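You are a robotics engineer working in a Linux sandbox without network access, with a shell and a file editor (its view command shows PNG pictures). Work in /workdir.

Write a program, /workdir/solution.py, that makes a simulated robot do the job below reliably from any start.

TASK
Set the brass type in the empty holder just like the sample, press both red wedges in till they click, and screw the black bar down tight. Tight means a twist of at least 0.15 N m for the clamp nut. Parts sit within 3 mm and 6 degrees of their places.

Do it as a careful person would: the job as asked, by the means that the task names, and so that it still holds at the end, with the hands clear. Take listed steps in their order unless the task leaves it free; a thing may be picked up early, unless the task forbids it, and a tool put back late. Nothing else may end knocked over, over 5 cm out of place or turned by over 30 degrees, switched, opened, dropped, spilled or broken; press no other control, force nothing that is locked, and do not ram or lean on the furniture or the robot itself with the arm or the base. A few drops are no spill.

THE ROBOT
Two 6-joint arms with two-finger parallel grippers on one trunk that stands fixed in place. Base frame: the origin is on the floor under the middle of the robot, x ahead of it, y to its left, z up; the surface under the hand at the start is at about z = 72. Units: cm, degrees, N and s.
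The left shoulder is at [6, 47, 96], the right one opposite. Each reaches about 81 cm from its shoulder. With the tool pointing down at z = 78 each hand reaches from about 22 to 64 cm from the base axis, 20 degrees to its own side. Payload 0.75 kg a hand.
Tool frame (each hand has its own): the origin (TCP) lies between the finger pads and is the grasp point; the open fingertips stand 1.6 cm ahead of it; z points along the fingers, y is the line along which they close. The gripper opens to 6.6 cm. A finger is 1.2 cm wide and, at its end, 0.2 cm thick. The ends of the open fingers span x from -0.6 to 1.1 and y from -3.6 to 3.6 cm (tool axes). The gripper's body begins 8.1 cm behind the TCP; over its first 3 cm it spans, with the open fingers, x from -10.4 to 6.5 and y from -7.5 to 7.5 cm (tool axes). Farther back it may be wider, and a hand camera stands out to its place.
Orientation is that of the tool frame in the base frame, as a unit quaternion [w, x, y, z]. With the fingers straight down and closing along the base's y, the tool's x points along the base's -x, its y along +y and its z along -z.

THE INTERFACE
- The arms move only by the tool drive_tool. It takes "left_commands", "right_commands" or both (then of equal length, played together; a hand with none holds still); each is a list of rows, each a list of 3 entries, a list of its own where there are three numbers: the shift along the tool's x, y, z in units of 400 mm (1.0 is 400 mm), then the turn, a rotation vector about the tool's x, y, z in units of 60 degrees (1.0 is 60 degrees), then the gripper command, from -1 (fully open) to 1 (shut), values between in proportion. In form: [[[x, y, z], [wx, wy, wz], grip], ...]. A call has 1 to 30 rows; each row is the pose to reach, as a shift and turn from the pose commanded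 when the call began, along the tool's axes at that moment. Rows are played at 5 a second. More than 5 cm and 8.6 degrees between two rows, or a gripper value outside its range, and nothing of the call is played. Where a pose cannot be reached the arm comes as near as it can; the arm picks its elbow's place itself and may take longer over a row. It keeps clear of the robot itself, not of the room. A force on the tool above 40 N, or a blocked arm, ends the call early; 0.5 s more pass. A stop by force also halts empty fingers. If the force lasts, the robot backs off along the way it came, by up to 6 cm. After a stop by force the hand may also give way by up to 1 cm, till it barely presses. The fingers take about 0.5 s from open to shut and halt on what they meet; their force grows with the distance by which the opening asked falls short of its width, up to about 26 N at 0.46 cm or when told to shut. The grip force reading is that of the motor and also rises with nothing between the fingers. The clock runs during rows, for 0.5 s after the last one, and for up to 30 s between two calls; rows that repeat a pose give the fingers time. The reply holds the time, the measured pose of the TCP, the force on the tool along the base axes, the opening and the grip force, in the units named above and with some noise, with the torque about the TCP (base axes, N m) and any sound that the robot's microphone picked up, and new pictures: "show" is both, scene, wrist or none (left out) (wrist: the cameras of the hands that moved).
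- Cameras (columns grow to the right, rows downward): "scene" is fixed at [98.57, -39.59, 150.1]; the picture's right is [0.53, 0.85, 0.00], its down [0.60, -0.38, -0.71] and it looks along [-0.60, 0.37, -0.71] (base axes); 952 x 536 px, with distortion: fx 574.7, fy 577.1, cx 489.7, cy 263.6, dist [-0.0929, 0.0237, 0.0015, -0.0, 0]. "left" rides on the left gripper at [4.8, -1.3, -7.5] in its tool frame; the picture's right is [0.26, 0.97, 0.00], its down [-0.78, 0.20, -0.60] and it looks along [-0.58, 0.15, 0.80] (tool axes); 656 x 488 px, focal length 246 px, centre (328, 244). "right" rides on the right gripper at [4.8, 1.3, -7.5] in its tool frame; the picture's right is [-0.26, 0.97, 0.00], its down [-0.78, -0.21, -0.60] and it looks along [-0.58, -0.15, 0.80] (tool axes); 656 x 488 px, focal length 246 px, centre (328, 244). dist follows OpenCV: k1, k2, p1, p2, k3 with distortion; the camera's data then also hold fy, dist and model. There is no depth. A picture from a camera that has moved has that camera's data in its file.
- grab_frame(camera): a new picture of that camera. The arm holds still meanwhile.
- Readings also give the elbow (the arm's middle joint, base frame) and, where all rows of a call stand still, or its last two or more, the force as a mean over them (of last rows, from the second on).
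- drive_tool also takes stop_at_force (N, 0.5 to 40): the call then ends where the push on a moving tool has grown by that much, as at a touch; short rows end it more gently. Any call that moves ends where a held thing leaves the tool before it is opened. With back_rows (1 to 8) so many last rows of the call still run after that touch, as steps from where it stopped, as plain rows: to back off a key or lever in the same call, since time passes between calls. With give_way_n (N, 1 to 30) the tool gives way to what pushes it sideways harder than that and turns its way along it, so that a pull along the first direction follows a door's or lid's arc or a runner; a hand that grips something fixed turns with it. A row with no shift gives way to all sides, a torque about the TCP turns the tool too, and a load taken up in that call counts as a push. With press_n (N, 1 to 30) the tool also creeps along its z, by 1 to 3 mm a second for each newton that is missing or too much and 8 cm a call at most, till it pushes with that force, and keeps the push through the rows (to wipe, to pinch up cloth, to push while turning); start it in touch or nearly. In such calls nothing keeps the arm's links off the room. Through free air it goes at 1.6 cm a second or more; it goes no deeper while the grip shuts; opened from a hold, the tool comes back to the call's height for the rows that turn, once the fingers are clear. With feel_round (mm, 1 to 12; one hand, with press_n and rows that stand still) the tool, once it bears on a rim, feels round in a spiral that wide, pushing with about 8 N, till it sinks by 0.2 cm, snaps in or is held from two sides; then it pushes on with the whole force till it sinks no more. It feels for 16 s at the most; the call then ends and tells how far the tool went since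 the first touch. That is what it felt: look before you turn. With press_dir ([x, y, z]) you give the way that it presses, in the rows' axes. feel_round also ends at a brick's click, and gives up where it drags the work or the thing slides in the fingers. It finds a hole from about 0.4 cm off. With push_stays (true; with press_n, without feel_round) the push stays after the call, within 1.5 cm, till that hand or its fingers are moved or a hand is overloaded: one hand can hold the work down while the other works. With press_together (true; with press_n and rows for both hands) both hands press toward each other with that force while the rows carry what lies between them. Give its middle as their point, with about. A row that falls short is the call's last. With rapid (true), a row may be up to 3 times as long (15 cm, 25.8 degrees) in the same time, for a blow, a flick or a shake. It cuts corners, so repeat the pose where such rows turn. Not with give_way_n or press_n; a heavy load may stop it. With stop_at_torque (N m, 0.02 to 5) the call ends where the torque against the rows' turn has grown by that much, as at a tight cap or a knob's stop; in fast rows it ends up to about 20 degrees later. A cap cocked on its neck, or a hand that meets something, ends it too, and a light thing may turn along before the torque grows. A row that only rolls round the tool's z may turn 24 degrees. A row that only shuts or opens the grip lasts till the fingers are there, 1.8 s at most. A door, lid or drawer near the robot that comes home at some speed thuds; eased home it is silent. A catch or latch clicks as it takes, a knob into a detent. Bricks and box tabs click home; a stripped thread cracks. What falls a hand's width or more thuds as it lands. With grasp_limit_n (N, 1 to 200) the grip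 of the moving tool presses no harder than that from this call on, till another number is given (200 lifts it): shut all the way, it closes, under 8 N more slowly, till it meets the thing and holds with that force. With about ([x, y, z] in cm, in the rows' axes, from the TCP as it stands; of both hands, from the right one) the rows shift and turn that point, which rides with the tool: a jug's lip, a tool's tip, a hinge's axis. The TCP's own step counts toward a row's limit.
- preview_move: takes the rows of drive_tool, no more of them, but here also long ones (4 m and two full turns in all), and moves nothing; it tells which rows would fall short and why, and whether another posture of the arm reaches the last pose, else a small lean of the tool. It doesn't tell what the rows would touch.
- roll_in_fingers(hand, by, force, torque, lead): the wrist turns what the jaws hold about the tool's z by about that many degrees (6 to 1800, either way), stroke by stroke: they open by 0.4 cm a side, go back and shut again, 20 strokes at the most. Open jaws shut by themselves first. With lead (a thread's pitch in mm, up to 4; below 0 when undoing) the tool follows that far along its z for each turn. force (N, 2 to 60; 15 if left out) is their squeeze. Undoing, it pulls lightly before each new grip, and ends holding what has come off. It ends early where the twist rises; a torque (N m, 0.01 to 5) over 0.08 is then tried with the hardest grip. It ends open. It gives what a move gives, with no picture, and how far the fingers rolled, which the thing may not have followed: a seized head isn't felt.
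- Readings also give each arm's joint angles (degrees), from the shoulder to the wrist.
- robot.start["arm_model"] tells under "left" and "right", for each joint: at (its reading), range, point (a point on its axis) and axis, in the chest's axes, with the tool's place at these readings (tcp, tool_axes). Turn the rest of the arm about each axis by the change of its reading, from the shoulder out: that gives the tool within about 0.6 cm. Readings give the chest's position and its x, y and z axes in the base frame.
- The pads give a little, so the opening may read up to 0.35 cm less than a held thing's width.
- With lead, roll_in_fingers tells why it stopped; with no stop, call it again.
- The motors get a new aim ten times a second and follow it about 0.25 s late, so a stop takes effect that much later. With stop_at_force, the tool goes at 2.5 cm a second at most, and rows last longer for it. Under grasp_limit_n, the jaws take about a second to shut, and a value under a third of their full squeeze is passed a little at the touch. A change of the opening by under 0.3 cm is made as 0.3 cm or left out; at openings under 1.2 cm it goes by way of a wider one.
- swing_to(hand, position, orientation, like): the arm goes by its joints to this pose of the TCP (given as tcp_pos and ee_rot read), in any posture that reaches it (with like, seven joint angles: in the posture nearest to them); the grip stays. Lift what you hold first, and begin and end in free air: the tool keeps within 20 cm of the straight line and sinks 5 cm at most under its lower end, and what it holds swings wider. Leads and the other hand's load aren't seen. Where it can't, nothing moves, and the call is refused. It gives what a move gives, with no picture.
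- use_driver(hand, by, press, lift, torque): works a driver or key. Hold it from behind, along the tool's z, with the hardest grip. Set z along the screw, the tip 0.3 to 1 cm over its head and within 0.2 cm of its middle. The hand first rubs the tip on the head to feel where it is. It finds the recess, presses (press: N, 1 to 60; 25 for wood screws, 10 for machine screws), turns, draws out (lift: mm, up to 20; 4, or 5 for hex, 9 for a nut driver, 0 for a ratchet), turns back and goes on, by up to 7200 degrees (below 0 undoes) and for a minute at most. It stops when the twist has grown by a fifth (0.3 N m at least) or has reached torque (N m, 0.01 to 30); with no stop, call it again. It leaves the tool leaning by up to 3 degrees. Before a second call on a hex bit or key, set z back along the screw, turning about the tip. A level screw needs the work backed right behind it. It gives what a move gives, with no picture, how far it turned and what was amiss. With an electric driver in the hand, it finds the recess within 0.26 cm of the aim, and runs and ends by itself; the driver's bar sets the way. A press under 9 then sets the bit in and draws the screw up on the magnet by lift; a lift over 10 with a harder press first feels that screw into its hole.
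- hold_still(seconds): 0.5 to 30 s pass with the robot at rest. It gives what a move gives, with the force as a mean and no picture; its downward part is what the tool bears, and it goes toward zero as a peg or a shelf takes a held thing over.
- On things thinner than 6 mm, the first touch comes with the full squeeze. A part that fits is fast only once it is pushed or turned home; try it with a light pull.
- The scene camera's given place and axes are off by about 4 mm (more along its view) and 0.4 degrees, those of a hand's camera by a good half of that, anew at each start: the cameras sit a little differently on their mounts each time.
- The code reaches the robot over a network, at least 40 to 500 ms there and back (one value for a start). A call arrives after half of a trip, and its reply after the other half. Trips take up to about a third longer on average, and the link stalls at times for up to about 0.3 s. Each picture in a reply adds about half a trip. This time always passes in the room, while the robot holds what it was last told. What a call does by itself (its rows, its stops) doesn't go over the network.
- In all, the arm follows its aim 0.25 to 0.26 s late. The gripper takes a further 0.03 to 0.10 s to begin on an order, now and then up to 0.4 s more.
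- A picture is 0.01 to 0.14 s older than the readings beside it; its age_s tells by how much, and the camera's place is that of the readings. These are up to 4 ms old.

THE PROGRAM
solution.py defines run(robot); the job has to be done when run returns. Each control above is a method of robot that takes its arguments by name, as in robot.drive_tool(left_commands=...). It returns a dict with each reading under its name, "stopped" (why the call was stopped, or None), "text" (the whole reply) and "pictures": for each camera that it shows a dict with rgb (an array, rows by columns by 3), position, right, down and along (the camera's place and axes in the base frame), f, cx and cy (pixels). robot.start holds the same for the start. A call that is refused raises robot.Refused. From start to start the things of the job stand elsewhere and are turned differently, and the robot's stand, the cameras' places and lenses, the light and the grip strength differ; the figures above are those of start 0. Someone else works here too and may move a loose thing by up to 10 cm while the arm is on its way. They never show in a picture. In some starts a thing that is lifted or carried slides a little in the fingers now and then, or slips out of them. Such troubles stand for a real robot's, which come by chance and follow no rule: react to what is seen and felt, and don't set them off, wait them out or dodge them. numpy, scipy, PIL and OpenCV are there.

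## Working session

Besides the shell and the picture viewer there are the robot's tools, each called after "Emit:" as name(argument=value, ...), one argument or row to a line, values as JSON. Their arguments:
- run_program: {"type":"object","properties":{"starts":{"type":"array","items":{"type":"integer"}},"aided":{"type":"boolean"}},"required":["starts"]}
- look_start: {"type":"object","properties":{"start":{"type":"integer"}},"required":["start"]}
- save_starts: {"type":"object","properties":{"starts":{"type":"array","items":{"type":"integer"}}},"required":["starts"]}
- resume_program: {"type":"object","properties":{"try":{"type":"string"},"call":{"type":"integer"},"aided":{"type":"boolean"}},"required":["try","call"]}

Start 0 reads:
clock: 0.0
left_tcp_pos: [40.58, 30.02, 104.11]
left_ee_rot: [-0.01, 0.001, 1.0, 0.004]
left_ft_force: [-1.0, -0.1, -0.1]
left_wrist_torque: [0.03, 0.0, -0.01]
left_width: 6.59
left_grasp_force: 0.1
left_joint angles: [26.1, 5.8, 0.0, 86.4, 0.0, 89.0, 25.9]
left_elbow: [14.0, 43.1, 125.19]
right_tcp_pos: [34.96, -3.39, 99.24]
right_ee_rot: [-0.007, -0.004, 1.0, -0.011]
right_ft_force: [-0.3, -0.8, -0.9]
right_wrist_torque: [0.0, 0.0, 0.01]
right_width: 6.59
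right_grasp_force: 0.0
right_joint angles: [56.4, 37.6, 0.0, 46.4, 0.1, 97.4, 55.8]
right_elbow: [18.72, -27.81, 116.12]
chest position: [-0.0, 0.01, 96.02]
chest axes: [[1.0, -0.0002, 0.0], [0.0002, 1.0, 0.0], [0.0, 0.0, 1.0]]
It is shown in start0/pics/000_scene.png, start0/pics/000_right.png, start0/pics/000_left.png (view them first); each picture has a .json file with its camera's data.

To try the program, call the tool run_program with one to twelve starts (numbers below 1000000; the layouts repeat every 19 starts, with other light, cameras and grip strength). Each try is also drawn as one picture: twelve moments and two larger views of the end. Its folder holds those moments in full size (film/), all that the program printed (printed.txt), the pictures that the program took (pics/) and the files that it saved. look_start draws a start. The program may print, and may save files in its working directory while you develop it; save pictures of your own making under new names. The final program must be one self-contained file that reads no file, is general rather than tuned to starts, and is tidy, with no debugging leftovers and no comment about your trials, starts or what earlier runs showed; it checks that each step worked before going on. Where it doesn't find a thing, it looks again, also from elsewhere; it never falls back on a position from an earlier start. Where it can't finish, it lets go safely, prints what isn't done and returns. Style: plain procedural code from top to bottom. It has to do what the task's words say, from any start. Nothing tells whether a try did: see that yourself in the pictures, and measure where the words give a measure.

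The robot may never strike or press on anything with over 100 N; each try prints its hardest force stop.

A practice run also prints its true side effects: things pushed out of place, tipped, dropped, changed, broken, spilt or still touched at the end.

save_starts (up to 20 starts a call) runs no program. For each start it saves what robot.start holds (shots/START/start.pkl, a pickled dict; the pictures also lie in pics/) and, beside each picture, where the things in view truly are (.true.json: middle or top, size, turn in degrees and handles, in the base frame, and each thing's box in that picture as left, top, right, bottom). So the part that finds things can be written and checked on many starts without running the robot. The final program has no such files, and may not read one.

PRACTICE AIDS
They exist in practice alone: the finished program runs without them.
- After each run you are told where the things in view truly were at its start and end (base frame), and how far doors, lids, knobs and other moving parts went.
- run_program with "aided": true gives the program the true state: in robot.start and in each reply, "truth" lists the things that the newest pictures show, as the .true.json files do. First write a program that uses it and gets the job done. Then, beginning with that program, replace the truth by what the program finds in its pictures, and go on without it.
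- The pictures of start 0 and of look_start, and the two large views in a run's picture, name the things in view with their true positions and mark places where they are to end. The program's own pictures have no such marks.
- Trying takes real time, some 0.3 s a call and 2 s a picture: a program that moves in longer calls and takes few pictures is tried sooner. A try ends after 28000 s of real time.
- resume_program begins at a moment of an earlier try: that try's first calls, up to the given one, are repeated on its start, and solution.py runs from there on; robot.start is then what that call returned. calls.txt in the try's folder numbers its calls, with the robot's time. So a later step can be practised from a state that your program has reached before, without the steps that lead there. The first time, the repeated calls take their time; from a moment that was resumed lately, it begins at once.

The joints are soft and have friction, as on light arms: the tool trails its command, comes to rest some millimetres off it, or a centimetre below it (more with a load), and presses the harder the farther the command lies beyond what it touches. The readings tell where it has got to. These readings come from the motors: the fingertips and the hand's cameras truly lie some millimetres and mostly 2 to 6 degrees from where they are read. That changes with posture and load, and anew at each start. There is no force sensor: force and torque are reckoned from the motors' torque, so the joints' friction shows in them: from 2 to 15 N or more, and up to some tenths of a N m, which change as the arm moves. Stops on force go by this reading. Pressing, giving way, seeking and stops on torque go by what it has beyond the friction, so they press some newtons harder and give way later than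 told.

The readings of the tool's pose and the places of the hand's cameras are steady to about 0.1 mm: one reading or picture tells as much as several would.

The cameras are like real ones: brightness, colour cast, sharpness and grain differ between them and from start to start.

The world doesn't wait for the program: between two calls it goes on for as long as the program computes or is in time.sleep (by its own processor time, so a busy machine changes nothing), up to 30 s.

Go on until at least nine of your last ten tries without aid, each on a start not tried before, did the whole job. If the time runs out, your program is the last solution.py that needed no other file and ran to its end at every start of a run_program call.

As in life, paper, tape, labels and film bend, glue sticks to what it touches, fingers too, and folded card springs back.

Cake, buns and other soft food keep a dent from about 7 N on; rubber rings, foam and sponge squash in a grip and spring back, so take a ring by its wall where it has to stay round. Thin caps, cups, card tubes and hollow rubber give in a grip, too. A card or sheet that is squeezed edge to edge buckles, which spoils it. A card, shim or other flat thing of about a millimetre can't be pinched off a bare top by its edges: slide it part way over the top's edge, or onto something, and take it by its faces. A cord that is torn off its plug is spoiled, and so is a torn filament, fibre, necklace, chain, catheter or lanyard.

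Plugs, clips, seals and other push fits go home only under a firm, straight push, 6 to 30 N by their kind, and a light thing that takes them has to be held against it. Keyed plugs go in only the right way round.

```bash
cd /workdir; ls -laR . | head -50; cat start0/pics/*.json; nproc; python3 -c "import cv2, scipy, numpy, sys; print(cv2.__version__, scipy.__version__, numpy.__version__, sys.version)"
```

```text
.:
total 16
drwxr-xr-x  4 agent agent 4096 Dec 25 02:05 .
drwxr-xr-x 22 root  root  4096 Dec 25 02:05 ..
drwxr-xr-x  2 agent agent 4096 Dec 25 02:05 pics
drwxr-xr-x  3 agent agent 4096 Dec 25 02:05 start0

./pics:
total 8
drwxr-xr-x 2 agent agent 4096 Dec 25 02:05 .
drwxr-xr-x 4 agent agent 4096 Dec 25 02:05 ..

./start0:
total 12
drwxr-xr-x 3 agent agent 4096 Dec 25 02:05 .
drwxr-xr-x 4 agent agent 4096 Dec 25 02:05 ..
drwxr-xr-x 2 agent agent 4096 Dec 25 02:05 pics

./start0/pics:
total 1764
drwxr-xr-x 2 agent agent   4096 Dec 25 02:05 .
drwxr-xr-x 3 agent agent   4096 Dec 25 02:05 ..
-rw-r--r-- 1 agent agent    195 Jan  1  1970 000_left.json
-rw-r--r-- 1 agent agent 537116 Jan  1  1970 000_left.png
-rw-r--r-- 1 agent agent    197 Jan  1  1970 000_right.json
-rw-r--r-- 1 agent agent 453669 Jan  1  1970 000_right.png
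-rw-r--r-- 1 agent agent    270 Jan  1  1970 000_scene.json
-rw-r--r-- 1 agent agent 788118 Jan  1  1970 000_scene.png
{"position": [35.97, 28.72, 111.61], "right": [-0.2526, 0.9675, 0.0134], "down": [0.7878, 0.1975, 0.5835], "along": [0.5618, 0.1579, -0.812], "f": 246.1, "cx": 328.0, "cy": 244.0, "age_s": 0.024}{"position": [30.17, -1.85, 106.76], "right": [0.2476, 0.9686, -0.0234], "down": [0.7862, -0.1867, 0.589], "along": [0.5661, -0.1643, -0.8078], "f": 246.1, "cx": 328.0, "cy": 244.0, "age_s": 0.023}{"position": [98.57, -39.59, 150.1], "right": [0.5302, 0.8479, 0.0], "down": [0.6009, -0.3757, -0.7055], "along": [-0.5982, 0.374, -0.7087], "f": 574.7, "cx": 489.7, "cy": 263.6, "fy": 577.1, "dist": [-0.0929, 0.0237, 0.0015, -0.0, 0], "model": "radial", "age_s": 0.036}2
4.12.0 1.16.1 2.3.5 3.13.15 (main, Aug  5 2026, 12:25:43) [GCC 15.3.0]
```

View /workdir/start0/pics/000_scene.png

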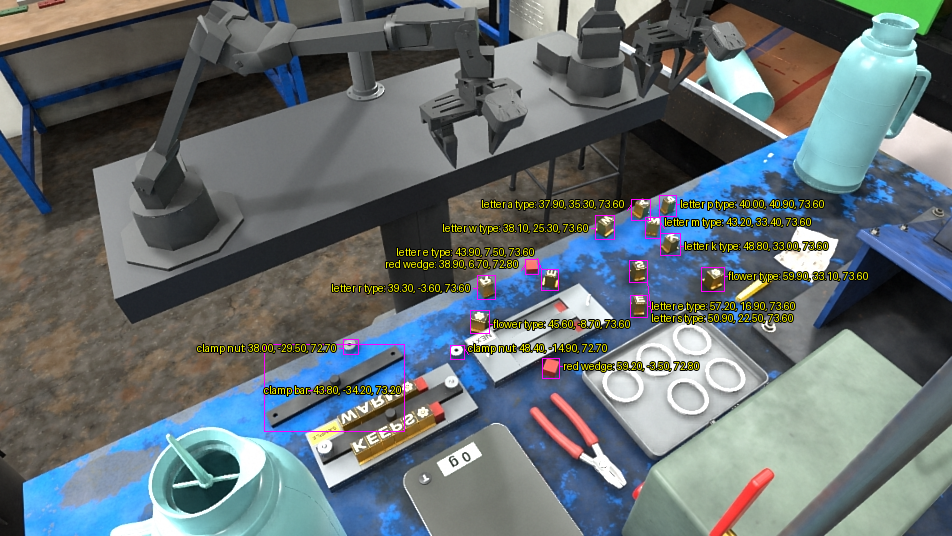

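View /workdir/start0/pics/000_right.png

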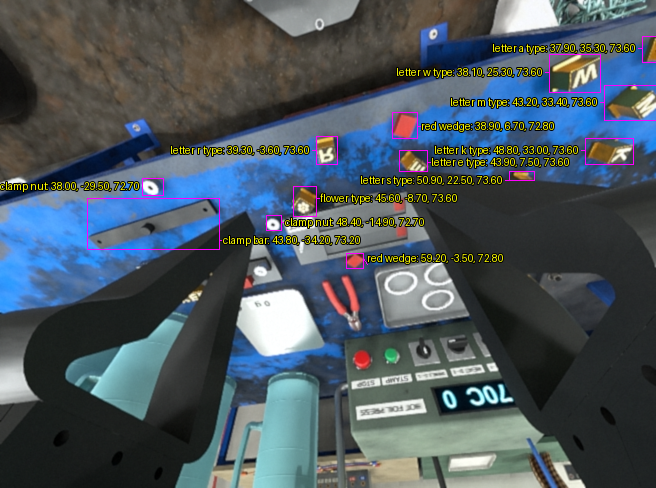

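View /workdir/start0/pics/000_left.png

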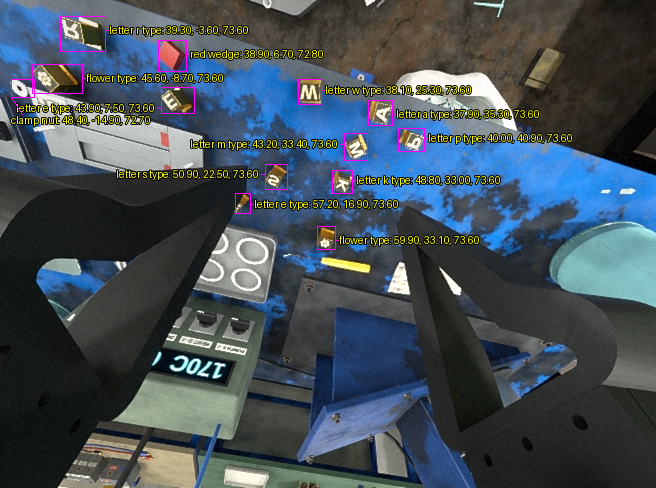

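Emit:
save_starts(
  starts=[0,1,2,3,4,5,6,7,8,9,10,11,12,13,14,15,16,17,18],
)

```text
shots/0: start.pkl, pics/000_scene.true.json, pics/000_right.true.json, pics/000_left.true.json
shots/1: start.pkl, pics/000_scene.true.json, pics/000_right.true.json, pics/000_left.true.json
shots/2: start.pkl, pics/000_scene.true.json, pics/000_right.true.json, pics/000_left.true.json
shots/3: start.pkl, pics/000_scene.true.json, pics/000_right.true.json, pics/000_left.true.json
shots/4: start.pkl, pics/000_scene.true.json, pics/000_right.true.json, pics/000_left.true.json
shots/5: start.pkl, pics/000_scene.true.json, pics/000_right.true.json, pics/000_left.true.json
shots/6: start.pkl, pics/000_scene.true.json, pics/000_right.true.json, pics/000_left.true.json
shots/7: start.pkl, pics/000_scene.true.json, pics/000_right.true.json, pics/000_left.true.json
shots/8: start.pkl, pics/000_scene.true.json, pics/000_right.true.json, pics/000_left.true.json
shots/9: start.pkl, pics/000_scene.true.json, pics/000_right.true.json, pics/000_left.true.json
shots/10: start.pkl, pics/000_scene.true.json, pics/000_right.true.json, pics/000_left.true.json
shots/11: start.pkl, pics/000_scene.true.json, pics/000_right.true.json, pics/000_left.true.json
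shots/12: start.pkl, pics/000_scene.true.json, pics/000_right.true.json, pics/000_left.true.json
shots/13: start.pkl, pics/000_scene.true.json, pics/000_right.true.json, pics/000_left.true.json
shots/14: start.pkl, pics/000_scene.true.json, pics/000_right.true.json, pics/000_left.true.json
shots/15: start.pkl, pics/000_scene.true.json, pics/000_right.true.json, pics/000_left.true.json
shots/16: start.pkl, pics/000_scene.true.json, pics/000_right.true.json, pics/000_left.true.json
shots/17: start.pkl, pics/000_scene.true.json, pics/000_right.true.json, pics/000_left.true.json
shots/18: start.pkl, pics/000_scene.true.json, pics/000_right.true.json, pics/000_left.true.json
```

Emit:
look_start(
  start=1,
)

```text
clock: 0.0
left_tcp_pos: [37.34, 29.45, 104.74]
left_ee_rot: [-0.009, 0.001, 1.0, 0.005]
left_ft_force: [0.5, 0.6, 0.0]
left_wrist_torque: [0.02, 0.04, 0.01]
left_width: 6.59
left_grasp_force: 0.0
left_joint angles: [29.2, 0.8, 0.0, 91.5, 0.0, 88.9, 29.1]
left_elbow: [11.61, 43.89, 125.9]
right_tcp_pos: [34.83, -5.14, 101.92]
right_ee_rot: [-0.007, -0.003, 1.0, -0.009]
right_ft_force: [0.0, 0.0, 1.0]
right_wrist_torque: [-0.03, -0.01, 0.01]
right_width: 6.59
right_grasp_force: 0.1
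right_joint angles: [55.4, 33.7, 0.0, 48.2, 0.1, 99.4, 55.0]
right_elbow: [18.2, -29.21, 117.7]
chest position: [-0.0, -0.01, 96.0]
chest axes: [[1.0, -0.0002, 0.0], [0.0002, 1.0, 0.0], [0.0, 0.0, 1.0]]
pictures: runs/002_start1/pics/000_scene.png, runs/002_start1/pics/000_right.png, runs/002_start1/pics/000_left.png
```

```bash
cd /workdir; ls -R shots/0; cat shots/0/pics/000_scene.true.json; python3 -c "
import pickle,pprint
d=pickle.load(open('shots/0/start.pkl','rb'))
for k,v in d.items():
    if k=='pictures':
        for c,p in v.items(): print(c,{a:(b if a!='rgb' else b.shape) for a,b in p.items()})
    else: print(k,v)
"
```

```text
shots/0:
pics
start.pkl

shots/0/pics:
000_left.json
000_left.png
000_left.true.json
000_right.json
000_right.png
000_right.true.json
000_scene.json
000_scene.png
000_scene.true.json
{"time_s": 0.0, "things": [{"name": "letter k type", "centre": [48.8, 33.0, 73.6], "size": [2.1, 2.8, 3.3], "yaw": 175.0, "tilt": 0, "foot_top_z": [72.0, 75.3], "box": [660, 233, 680, 255]}, {"name": "letter e type", "centre": [43.9, 7.5, 73.6], "size": [1.8, 2.8, 3.3], "yaw": -46.0, "tilt": 0, "foot_top_z": [72.0, 75.3], "box": [541, 269, 558, 290]}, {"name": "letter e type", "centre": [57.2, 16.9, 73.6], "size": [1.8, 2.8, 3.3], "yaw": -118.0, "tilt": 0, "foot_top_z": [72.0, 75.3], "box": [630, 295, 647, 317]}, {"name": "letter p type", "centre": [40.0, 40.9, 73.6], "size": [1.9, 2.8, 3.3], "yaw": -3.0, "tilt": 0, "foot_top_z": [72.0, 75.3], "box": [659, 195, 676, 216]}, {"name": "letter s type", "centre": [50.9, 22.5, 73.6], "size": [2.0, 2.8, 3.3], "yaw": -107.0, "tilt": 0, "foot_top_z": [72.0, 75.3], "box": [629, 260, 647, 282]}, {"name": "flower type", "centre": [59.9, 33.1, 73.6], "size": [2.5, 2.8, 3.3], "yaw": -96.0, "tilt": 0, "foot_top_z": [72.0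, 75.3], "box": [701, 267, 724, 291]}, {"name": "letter w type", "centre": [38.1, 25.3, 73.6], "size": [2.7, 2.8, 3.3], "yaw": -77.0, "tilt": 0, "foot_top_z": [72.0, 75.3], "box": [595, 215, 614, 239]}, {"name": "letter a type", "centre": [37.9, 35.3, 73.6], "size": [2.3, 2.8, 3.3], "yaw": -175.0, "tilt": 0, "foot_top_z": [72.0, 75.3], "box": [631, 199, 650, 220]}, {"name": "letter r type", "centre": [39.3, -3.6, 73.6], "size": [2.2, 2.8, 3.3], "yaw": -93.0, "tilt": 0, "foot_top_z": [72.0, 75.3], "box": [477, 275, 495, 299]}, {"name": "letter m type", "centre": [43.2, 33.4, 73.6], "size": [2.4, 2.8, 3.3], "yaw": 43.0, "tilt": 0, "foot_top_z": [72.0, 75.3], "box": [645, 217, 660, 238]}, {"name": "flower type", "centre": [45.6, -8.7, 73.6], "size": [2.5, 2.8, 3.3], "yaw": -139.0, "tilt": 0, "foot_top_z": [72.0, 75.3], "box": [470, 310, 489, 333]}, {"name": "clamp bar", "centre": [43.8, -34.2, 73.2], "size": [22.8, 2.7, 2.4], "yaw": -87.0, "tilt": 0, "foot_top_z": [72.0, 74.4], "box": [264, 344, 404, 431]}, {"name": "red wedge", "centre": [59.2, -3.5, 72.8], "size": [1.6, 2.1, 2.4], "yaw": 127.0, "tilt": 90, "foot_top_z": [72.0, 73.6], "box": [542, 358, 559, 378]}, {"name": "clamp nut", "centre": [48.4, -14.9, 72.7], "size": [2.2, 2.2, 1.3], "yaw": 118.0, "tilt": 0, "foot_top_z": [72.0, 73.3], "box": [450, 345, 464, 359]}, {"name": "red wedge", "centre": [38.9, 6.7, 72.8], "size": [1.6, 2.1, 2.4], "yaw": -28.0, "tilt": 90, "foot_top_z": [72.0, 73.6], "box": [525, 259, 538, 274]}, {"name": "clamp nut", "centre": [38.0, -29.5, 72.7], "size": [2.2, 2.2, 1.3], "yaw": -86.0, "tilt": 0, "foot_top_z": [72.0, 73.3], "box": [343, 339, 358, 354]}]}stopped None
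text clock: 0.0
left_tcp_pos: [40.58, 30.02, 104.11]
left_ee_rot: [-0.01, 0.001, 1.0, 0.004]
left_ft_force: [-1.0, -0.1, -0.1]
left_wrist_torque: [0.03, 0.0, -0.01]
left_width: 6.59
left_grasp_force: 0.1
left_joint angles: [26.1, 5.8, 0.0, 86.4, 0.0, 89.0, 25.9]
left_elbow: [14.0, 43.1, 125.19]
right_tcp_pos: [34.96, -3.39, 99.24]
right_ee_rot: [-0.007, -0.004, 1.0, -0.011]
right_ft_force: [-0.3, -0.8, -0.9]
right_wrist_torque: [0.0, 0.0, 0.01]
right_width: 6.59
right_grasp_force: 0.0
right_joint angles: [56.4, 37.6, 0.0, 46.4, 0.1, 97.4, 55.8]
right_elbow: [18.72, -27.81, 116.12]
chest position: [-0.0, 0.01, 96.02]
chest axes: [[1.0, -0.0002, 0.0], [0.0002, 1.0, 0.0], [0.0, 0.0, 1.0]]
clock 0.0
left_tcp_pos [40.58, 30.02, 104.11]
left_ee_rot [-0.01, 0.001, 1.0, 0.004]
left_ft_force [-1.0, -0.1, -0.1]
left_wrist_torque [0.03, 0.0, -0.01]
left_width 6.59
left_grasp_force 0.1
left_joint angles [26.1, 5.8, 0.0, 86.4, 0.0, 89.0, 25.9]
left_elbow [14.0, 43.1, 125.19]
right_tcp_pos [34.96, -3.39, 99.24]
right_ee_rot [-0.007, -0.004, 1.0, -0.011]
right_ft_force [-0.3, -0.8, -0.9]
right_wrist_torque [0.0, 0.0, 0.01]
right_width 6.59
right_grasp_force 0.0
right_joint angles [56.4, 37.6, 0.0, 46.4, 0.1, 97.4, 55.8]
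right_elbow [18.72, -27.81, 116.12]
chest position [-0.0, 0.01, 96.02]
chest axes [[1.0, -0.0002, 0.0], [0.0002, 1.0, 0.0], [0.0, 0.0, 1.0]]
scene {'position': array([ 98.57, -39.59, 150.1 ]), 'right': array([0.5302, 0.8479, 0.    ]), 'down': array([ 0.6009, -0.3757, -0.7055]), 'along': array([-0.5982,  0.374 , -0.7087]), 'f': 574.7, 'cx': 489.7, 'cy': 263.6, 'fy': 577.1, 'dist': array([-0.0929,  0.0237,  0.0015, -0.    ,  0.    ]), 'model': 'radial', 'age_s': 0.036, 'rgb': (536, 952, 3)}
right {'position': array([ 30.17,  -1.85, 106.76]), 'right': array([ 0.2476,  0.9686, -0.0234]), 'down': array([ 0.7862, -0.1867,  0.589 ]), 'along': array([ 0.5661, -0.1643, -0.8078]), 'f': 246.1, 'cx': 328.0, 'cy': 244.0, 'age_s': 0.023, 'rgb': (488, 656, 3)}
left {'position': array([ 35.97,  28.72, 111.61]), 'right': array([-0.2526,  0.9675,  0.0134]), 'down': array([0.7878, 0.1975, 0.5835]), 'along': array([ 0.5618,  0.1579, -0.812 ]), 'f': 246.1, 'cx': 328.0, 'cy': 244.0, 'age_s': 0.024, 'rgb': (488, 656, 3)}
arm_model {'left': {'at': [26.11, 5.79, 0.01, 86.45, 0.04, 88.99, 25.92], 'range': [[-175.0, 175.0], [-104.0, 70.0], [0.0, 0.0], [2.0, 178.0], [-175.0, 175.0], [-105.0, 126.0], [-175.0, 175.0]], 'point': [[6.0, 47.0, -4.8], [6.0, 47.0, 0.0], [6.0, 47.0, 0.0], [14.04, 43.06, 29.25], [31.98, 34.26, 28.46], [40.96, 29.87, 28.07], [40.75, 29.96, 17.6]], 'axis': [[0.0, 0.0, -1.0], [0.4401, 0.8979, 0.0], [0.0, 0.0, 0.0], [0.4401, 0.8979, 0.0], [-0.8973, 0.4398, 0.0391], [0.4401, 0.898, -0.0007], [0.0196, -0.0088, 0.9998]], 'slides': [False, False, False, False, False, False, False], 'tcp': [40.57, 30.04, 8.1], 'tool_axes': [[-0.9998, 0.0024, 0.0188], [0.0026, 1.0, 0.0088], [-0.0188, 0.0088, -0.9998]]}, 'right': {'at': [56.4, 37.63, 0.0, 46.45, 0.06, 97.38, 55.81], 'range': [[-175.0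, 175.0], [-104.0, 70.0], [0.0, 0.0], [2.0, 178.0], [-175.0, 175.0], [-105.0, 126.0], [-175.0, 175.0]], 'point': [[6.0, -47.0, -4.81], [6.0, -47.0, 0.0], [6.0, -47.0, 0.0], [18.74, -27.82, 20.12], [29.75, -11.25, 22.19], [35.26, -2.96, 23.22], [35.1, -3.18, 12.75]], 'axis': [[0.0, 0.0, 1.0], [-0.833, 0.5533, 0.0], [0.0, 0.0, 0.0], [-0.833, 0.5533, 0.0], [0.5504, 0.8285, 0.1033], [-0.833, 0.5533, 0.0011], [-0.0149, -0.0206, -0.9997]], 'slides': [False, False, False, False, False, False, False], 'tcp': [34.97, -3.37, 3.25], 'tool_axes': [[-0.9999, -0.0095, 0.0143], [-0.0098, 0.9997, -0.0204], [-0.0141, -0.0205, -0.9997]]}}
```

View /workdir/runs/002_start1/pics/000_scene.png

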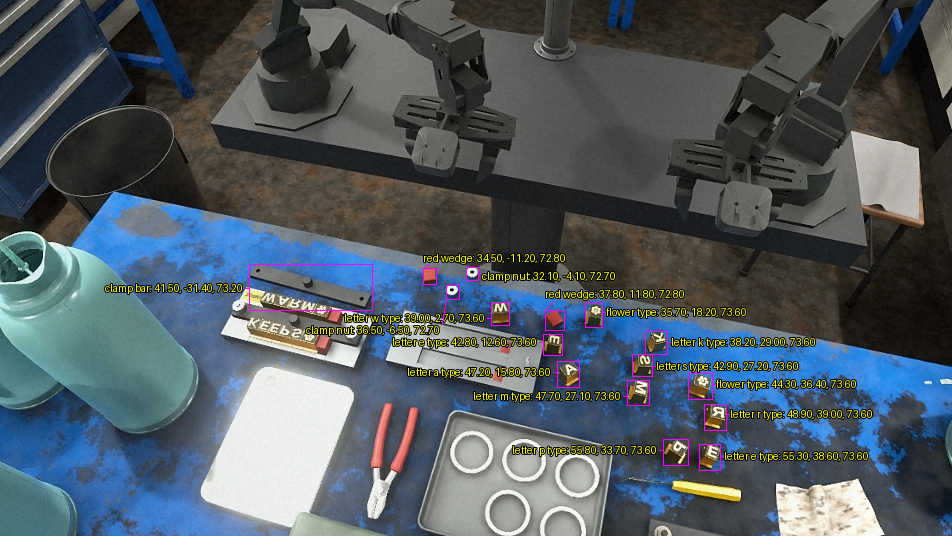

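```bash
cd /workdir; mkdir -p tools v; cat > tools/common.py <<'E'
import pickle, json, numpy as np, cv2
def load(s):
    return pickle.load(open(f'/workdir/shots/{s}/start.pkl','rb'))
def truth(s):
    out={}
    for c in ('scene','left','right'):
        for t in json.load(open(f'/workdir/shots/{s}/pics/000_{c}.true.json'))['things']:
            out[(t['name'],tuple(t['centre']))]=t
    return list(out.values())
def proj(p,P):
    P=np.asarray(P,float); d=P-np.asarray(p['position'])
    x=d@np.asarray(p['right']);y=d@np.asarray(p['down']);z=d@np.asarray(p['along'])
    x=x/z;y=y/z
    if 'dist' in p:
        k1,k2,p1,p2,k3=p['dist'];r2=x*x+y*y
        s=1+k1*r2+k2*r2*r2+k3*r2**3
        x,y=x*s+2*p1*x*y+p2*(r2+2*x*x),y*s+p1*(r2+2*y*y)+2*p2*x*y
    return np.stack([p['cx']+p['f']*x,p['cy']+p.get('fy',p['f'])*y],-1)
def ortho(p,x0,x1,y0,y1,z,s):
    xs=np.arange(x0,x1,1/s);ys=np.arange(y0,y1,1/s)
    X,Y=np.meshgrid(xs,ys,indexing='ij')
    uv=proj(p,np.stack([X,Y,np.full_like(X,z)],-1)).astype(np.float32)
    return cv2.remap(p['rgb'],uv[...,0],uv[...,1],cv2.INTER_CUBIC)
def save(n,im): cv2.imwrite(n,im[...,::-1] if im.ndim==3 else im)
E
cat > tools/a.py <<'E'
import sys; sys.path.insert(0,'tools')
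from common import *
ims=[]
for s in range(19):
    d=load(s);p=d['pictures']['scene']
    print(s,p['position'],p['f'],d['left_tcp_pos'],d['right_tcp_pos'],d['chest position'], d['pictures']['left']['f'],d['pictures']['right']['f'])
    im=ortho(p,22,72,-55,55,73,8)
    cv2.putText(im,str(s),(5,25),0,1,(255,255,0),2)
    ims.append(im)
ims.append(ims[0]*0)
for k in range(0,20,8):
    r=[np.hstack(ims[i:i+2]) for i in range(k,min(k+8,20),2)]
    save(f'v/o{k}.png',np.vstack(r))
E
python3 tools/a.py
```

```text
0 [ 98.57 -39.59 150.1 ] 574.7 [40.58, 30.02, 104.11] [34.96, -3.39, 99.24] [-0.0, 0.01, 96.02] 246.1 246.1
1 [ 91.08  14.14 162.74] 618.3 [37.34, 29.45, 104.74] [34.83, -5.14, 101.92] [-0.0, -0.01, 96.0] 246.1 246.1
2 [ 97.62  20.32 154.61] 673.3 [43.96, 31.05, 101.29] [34.01, -8.89, 96.7] [-0.0, 0.01, 96.0] 246.1 246.1
3 [ 77.75 -72.99 139.09] 501.5 [35.69, 21.81, 106.2] [34.05, -8.9, 99.22] [-0.01, -0.02, 95.99] 246.1 246.1
4 [ 52.54 -57.66 160.7 ] 475.3 [36.65, 29.28, 102.88] [28.6, -3.04, 101.07] [0.01, 0.01, 95.99] 246.1 246.1
5 [100.24   4.5  157.  ] 678.7 [35.09, 22.78, 107.26] [34.83, -5.06, 101.13] [-0.02, 0.0, 95.98] 246.1 246.1
6 [ 65.87 -60.62 144.55] 478.7 [30.78, 39.89, 107.31] [28.46, 3.26, 97.68] [-0.01, 0.01, 95.99] 246.1 246.1
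7 [ 64.36  44.14 164.57] 561.5 [32.58, 35.54, 98.73] [34.78, -5.19, 99.81] [-0.01, 0.0, 95.98] 246.1 246.1
8 [ 18.88  72.95 136.39] 647.8 [35.48, 22.23, 107.42] [28.41, -4.82, 106.55] [0.0, -0.01, 96.01] 246.1 246.1
9 [114.19  20.45 141.81] 673.1 [35.37, 22.19, 98.75] [34.66, -6.18, 100.52] [0.0, -0.01, 96.02] 246.1 246.1
10 [ 97.49  50.17 137.1 ] 678.7 [37.26, 28.27, 101.21] [28.66, -2.16, 104.27] [-0.01, -0.0, 96.0] 246.1 246.1
11 [-12.9   26.67 160.6 ] 659.6 [36.0, 21.09, 97.8] [34.49, -7.08, 99.86] [0.01, -0.02, 95.99] 246.1 246.1
12 [ 83.22  56.23 149.27] 572.7 [42.89, 37.13, 102.04] [34.88, -3.96, 98.18] [-0.01, -0.01, 95.99] 246.1 246.1
13 [ 91.29  52.3  144.73] 581.0 [37.34, 18.64, 97.01] [33.07, -12.19, 98.5] [-0.0, 0.01, 95.99] 246.1 246.1
14 [111.49 -39.   136.42] 603.2 [42.15, 34.81, 104.51] [27.84, -7.37, 94.36] [0.02, -0.02, 96.0] 246.1 246.1
15 [112.11  14.71 139.71] 678.7 [38.82, 35.66, 96.84] [28.64, -2.55, 103.36] [-0.01, -0.01, 96.0] 246.1 246.1
16 [ 84.46  35.63 164.06] 595.1 [35.92, 21.42, 103.82] [35.0, -3.67, 101.23] [-0.02, 0.01, 96.01] 246.1 246.1
17 [ 69.25 -58.94 151.81] 490.8 [36.16, 20.97, 98.97] [28.52, -3.72, 103.98] [-0.01, -0.01, 96.01] 246.1 246.1
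18 [ 94.67  24.97 159.66] 637.4 [32.6, 13.52, 102.04] [27.45, -8.94, 107.16] [-0.01, 0.01, 96.01] 246.1 246.1
```

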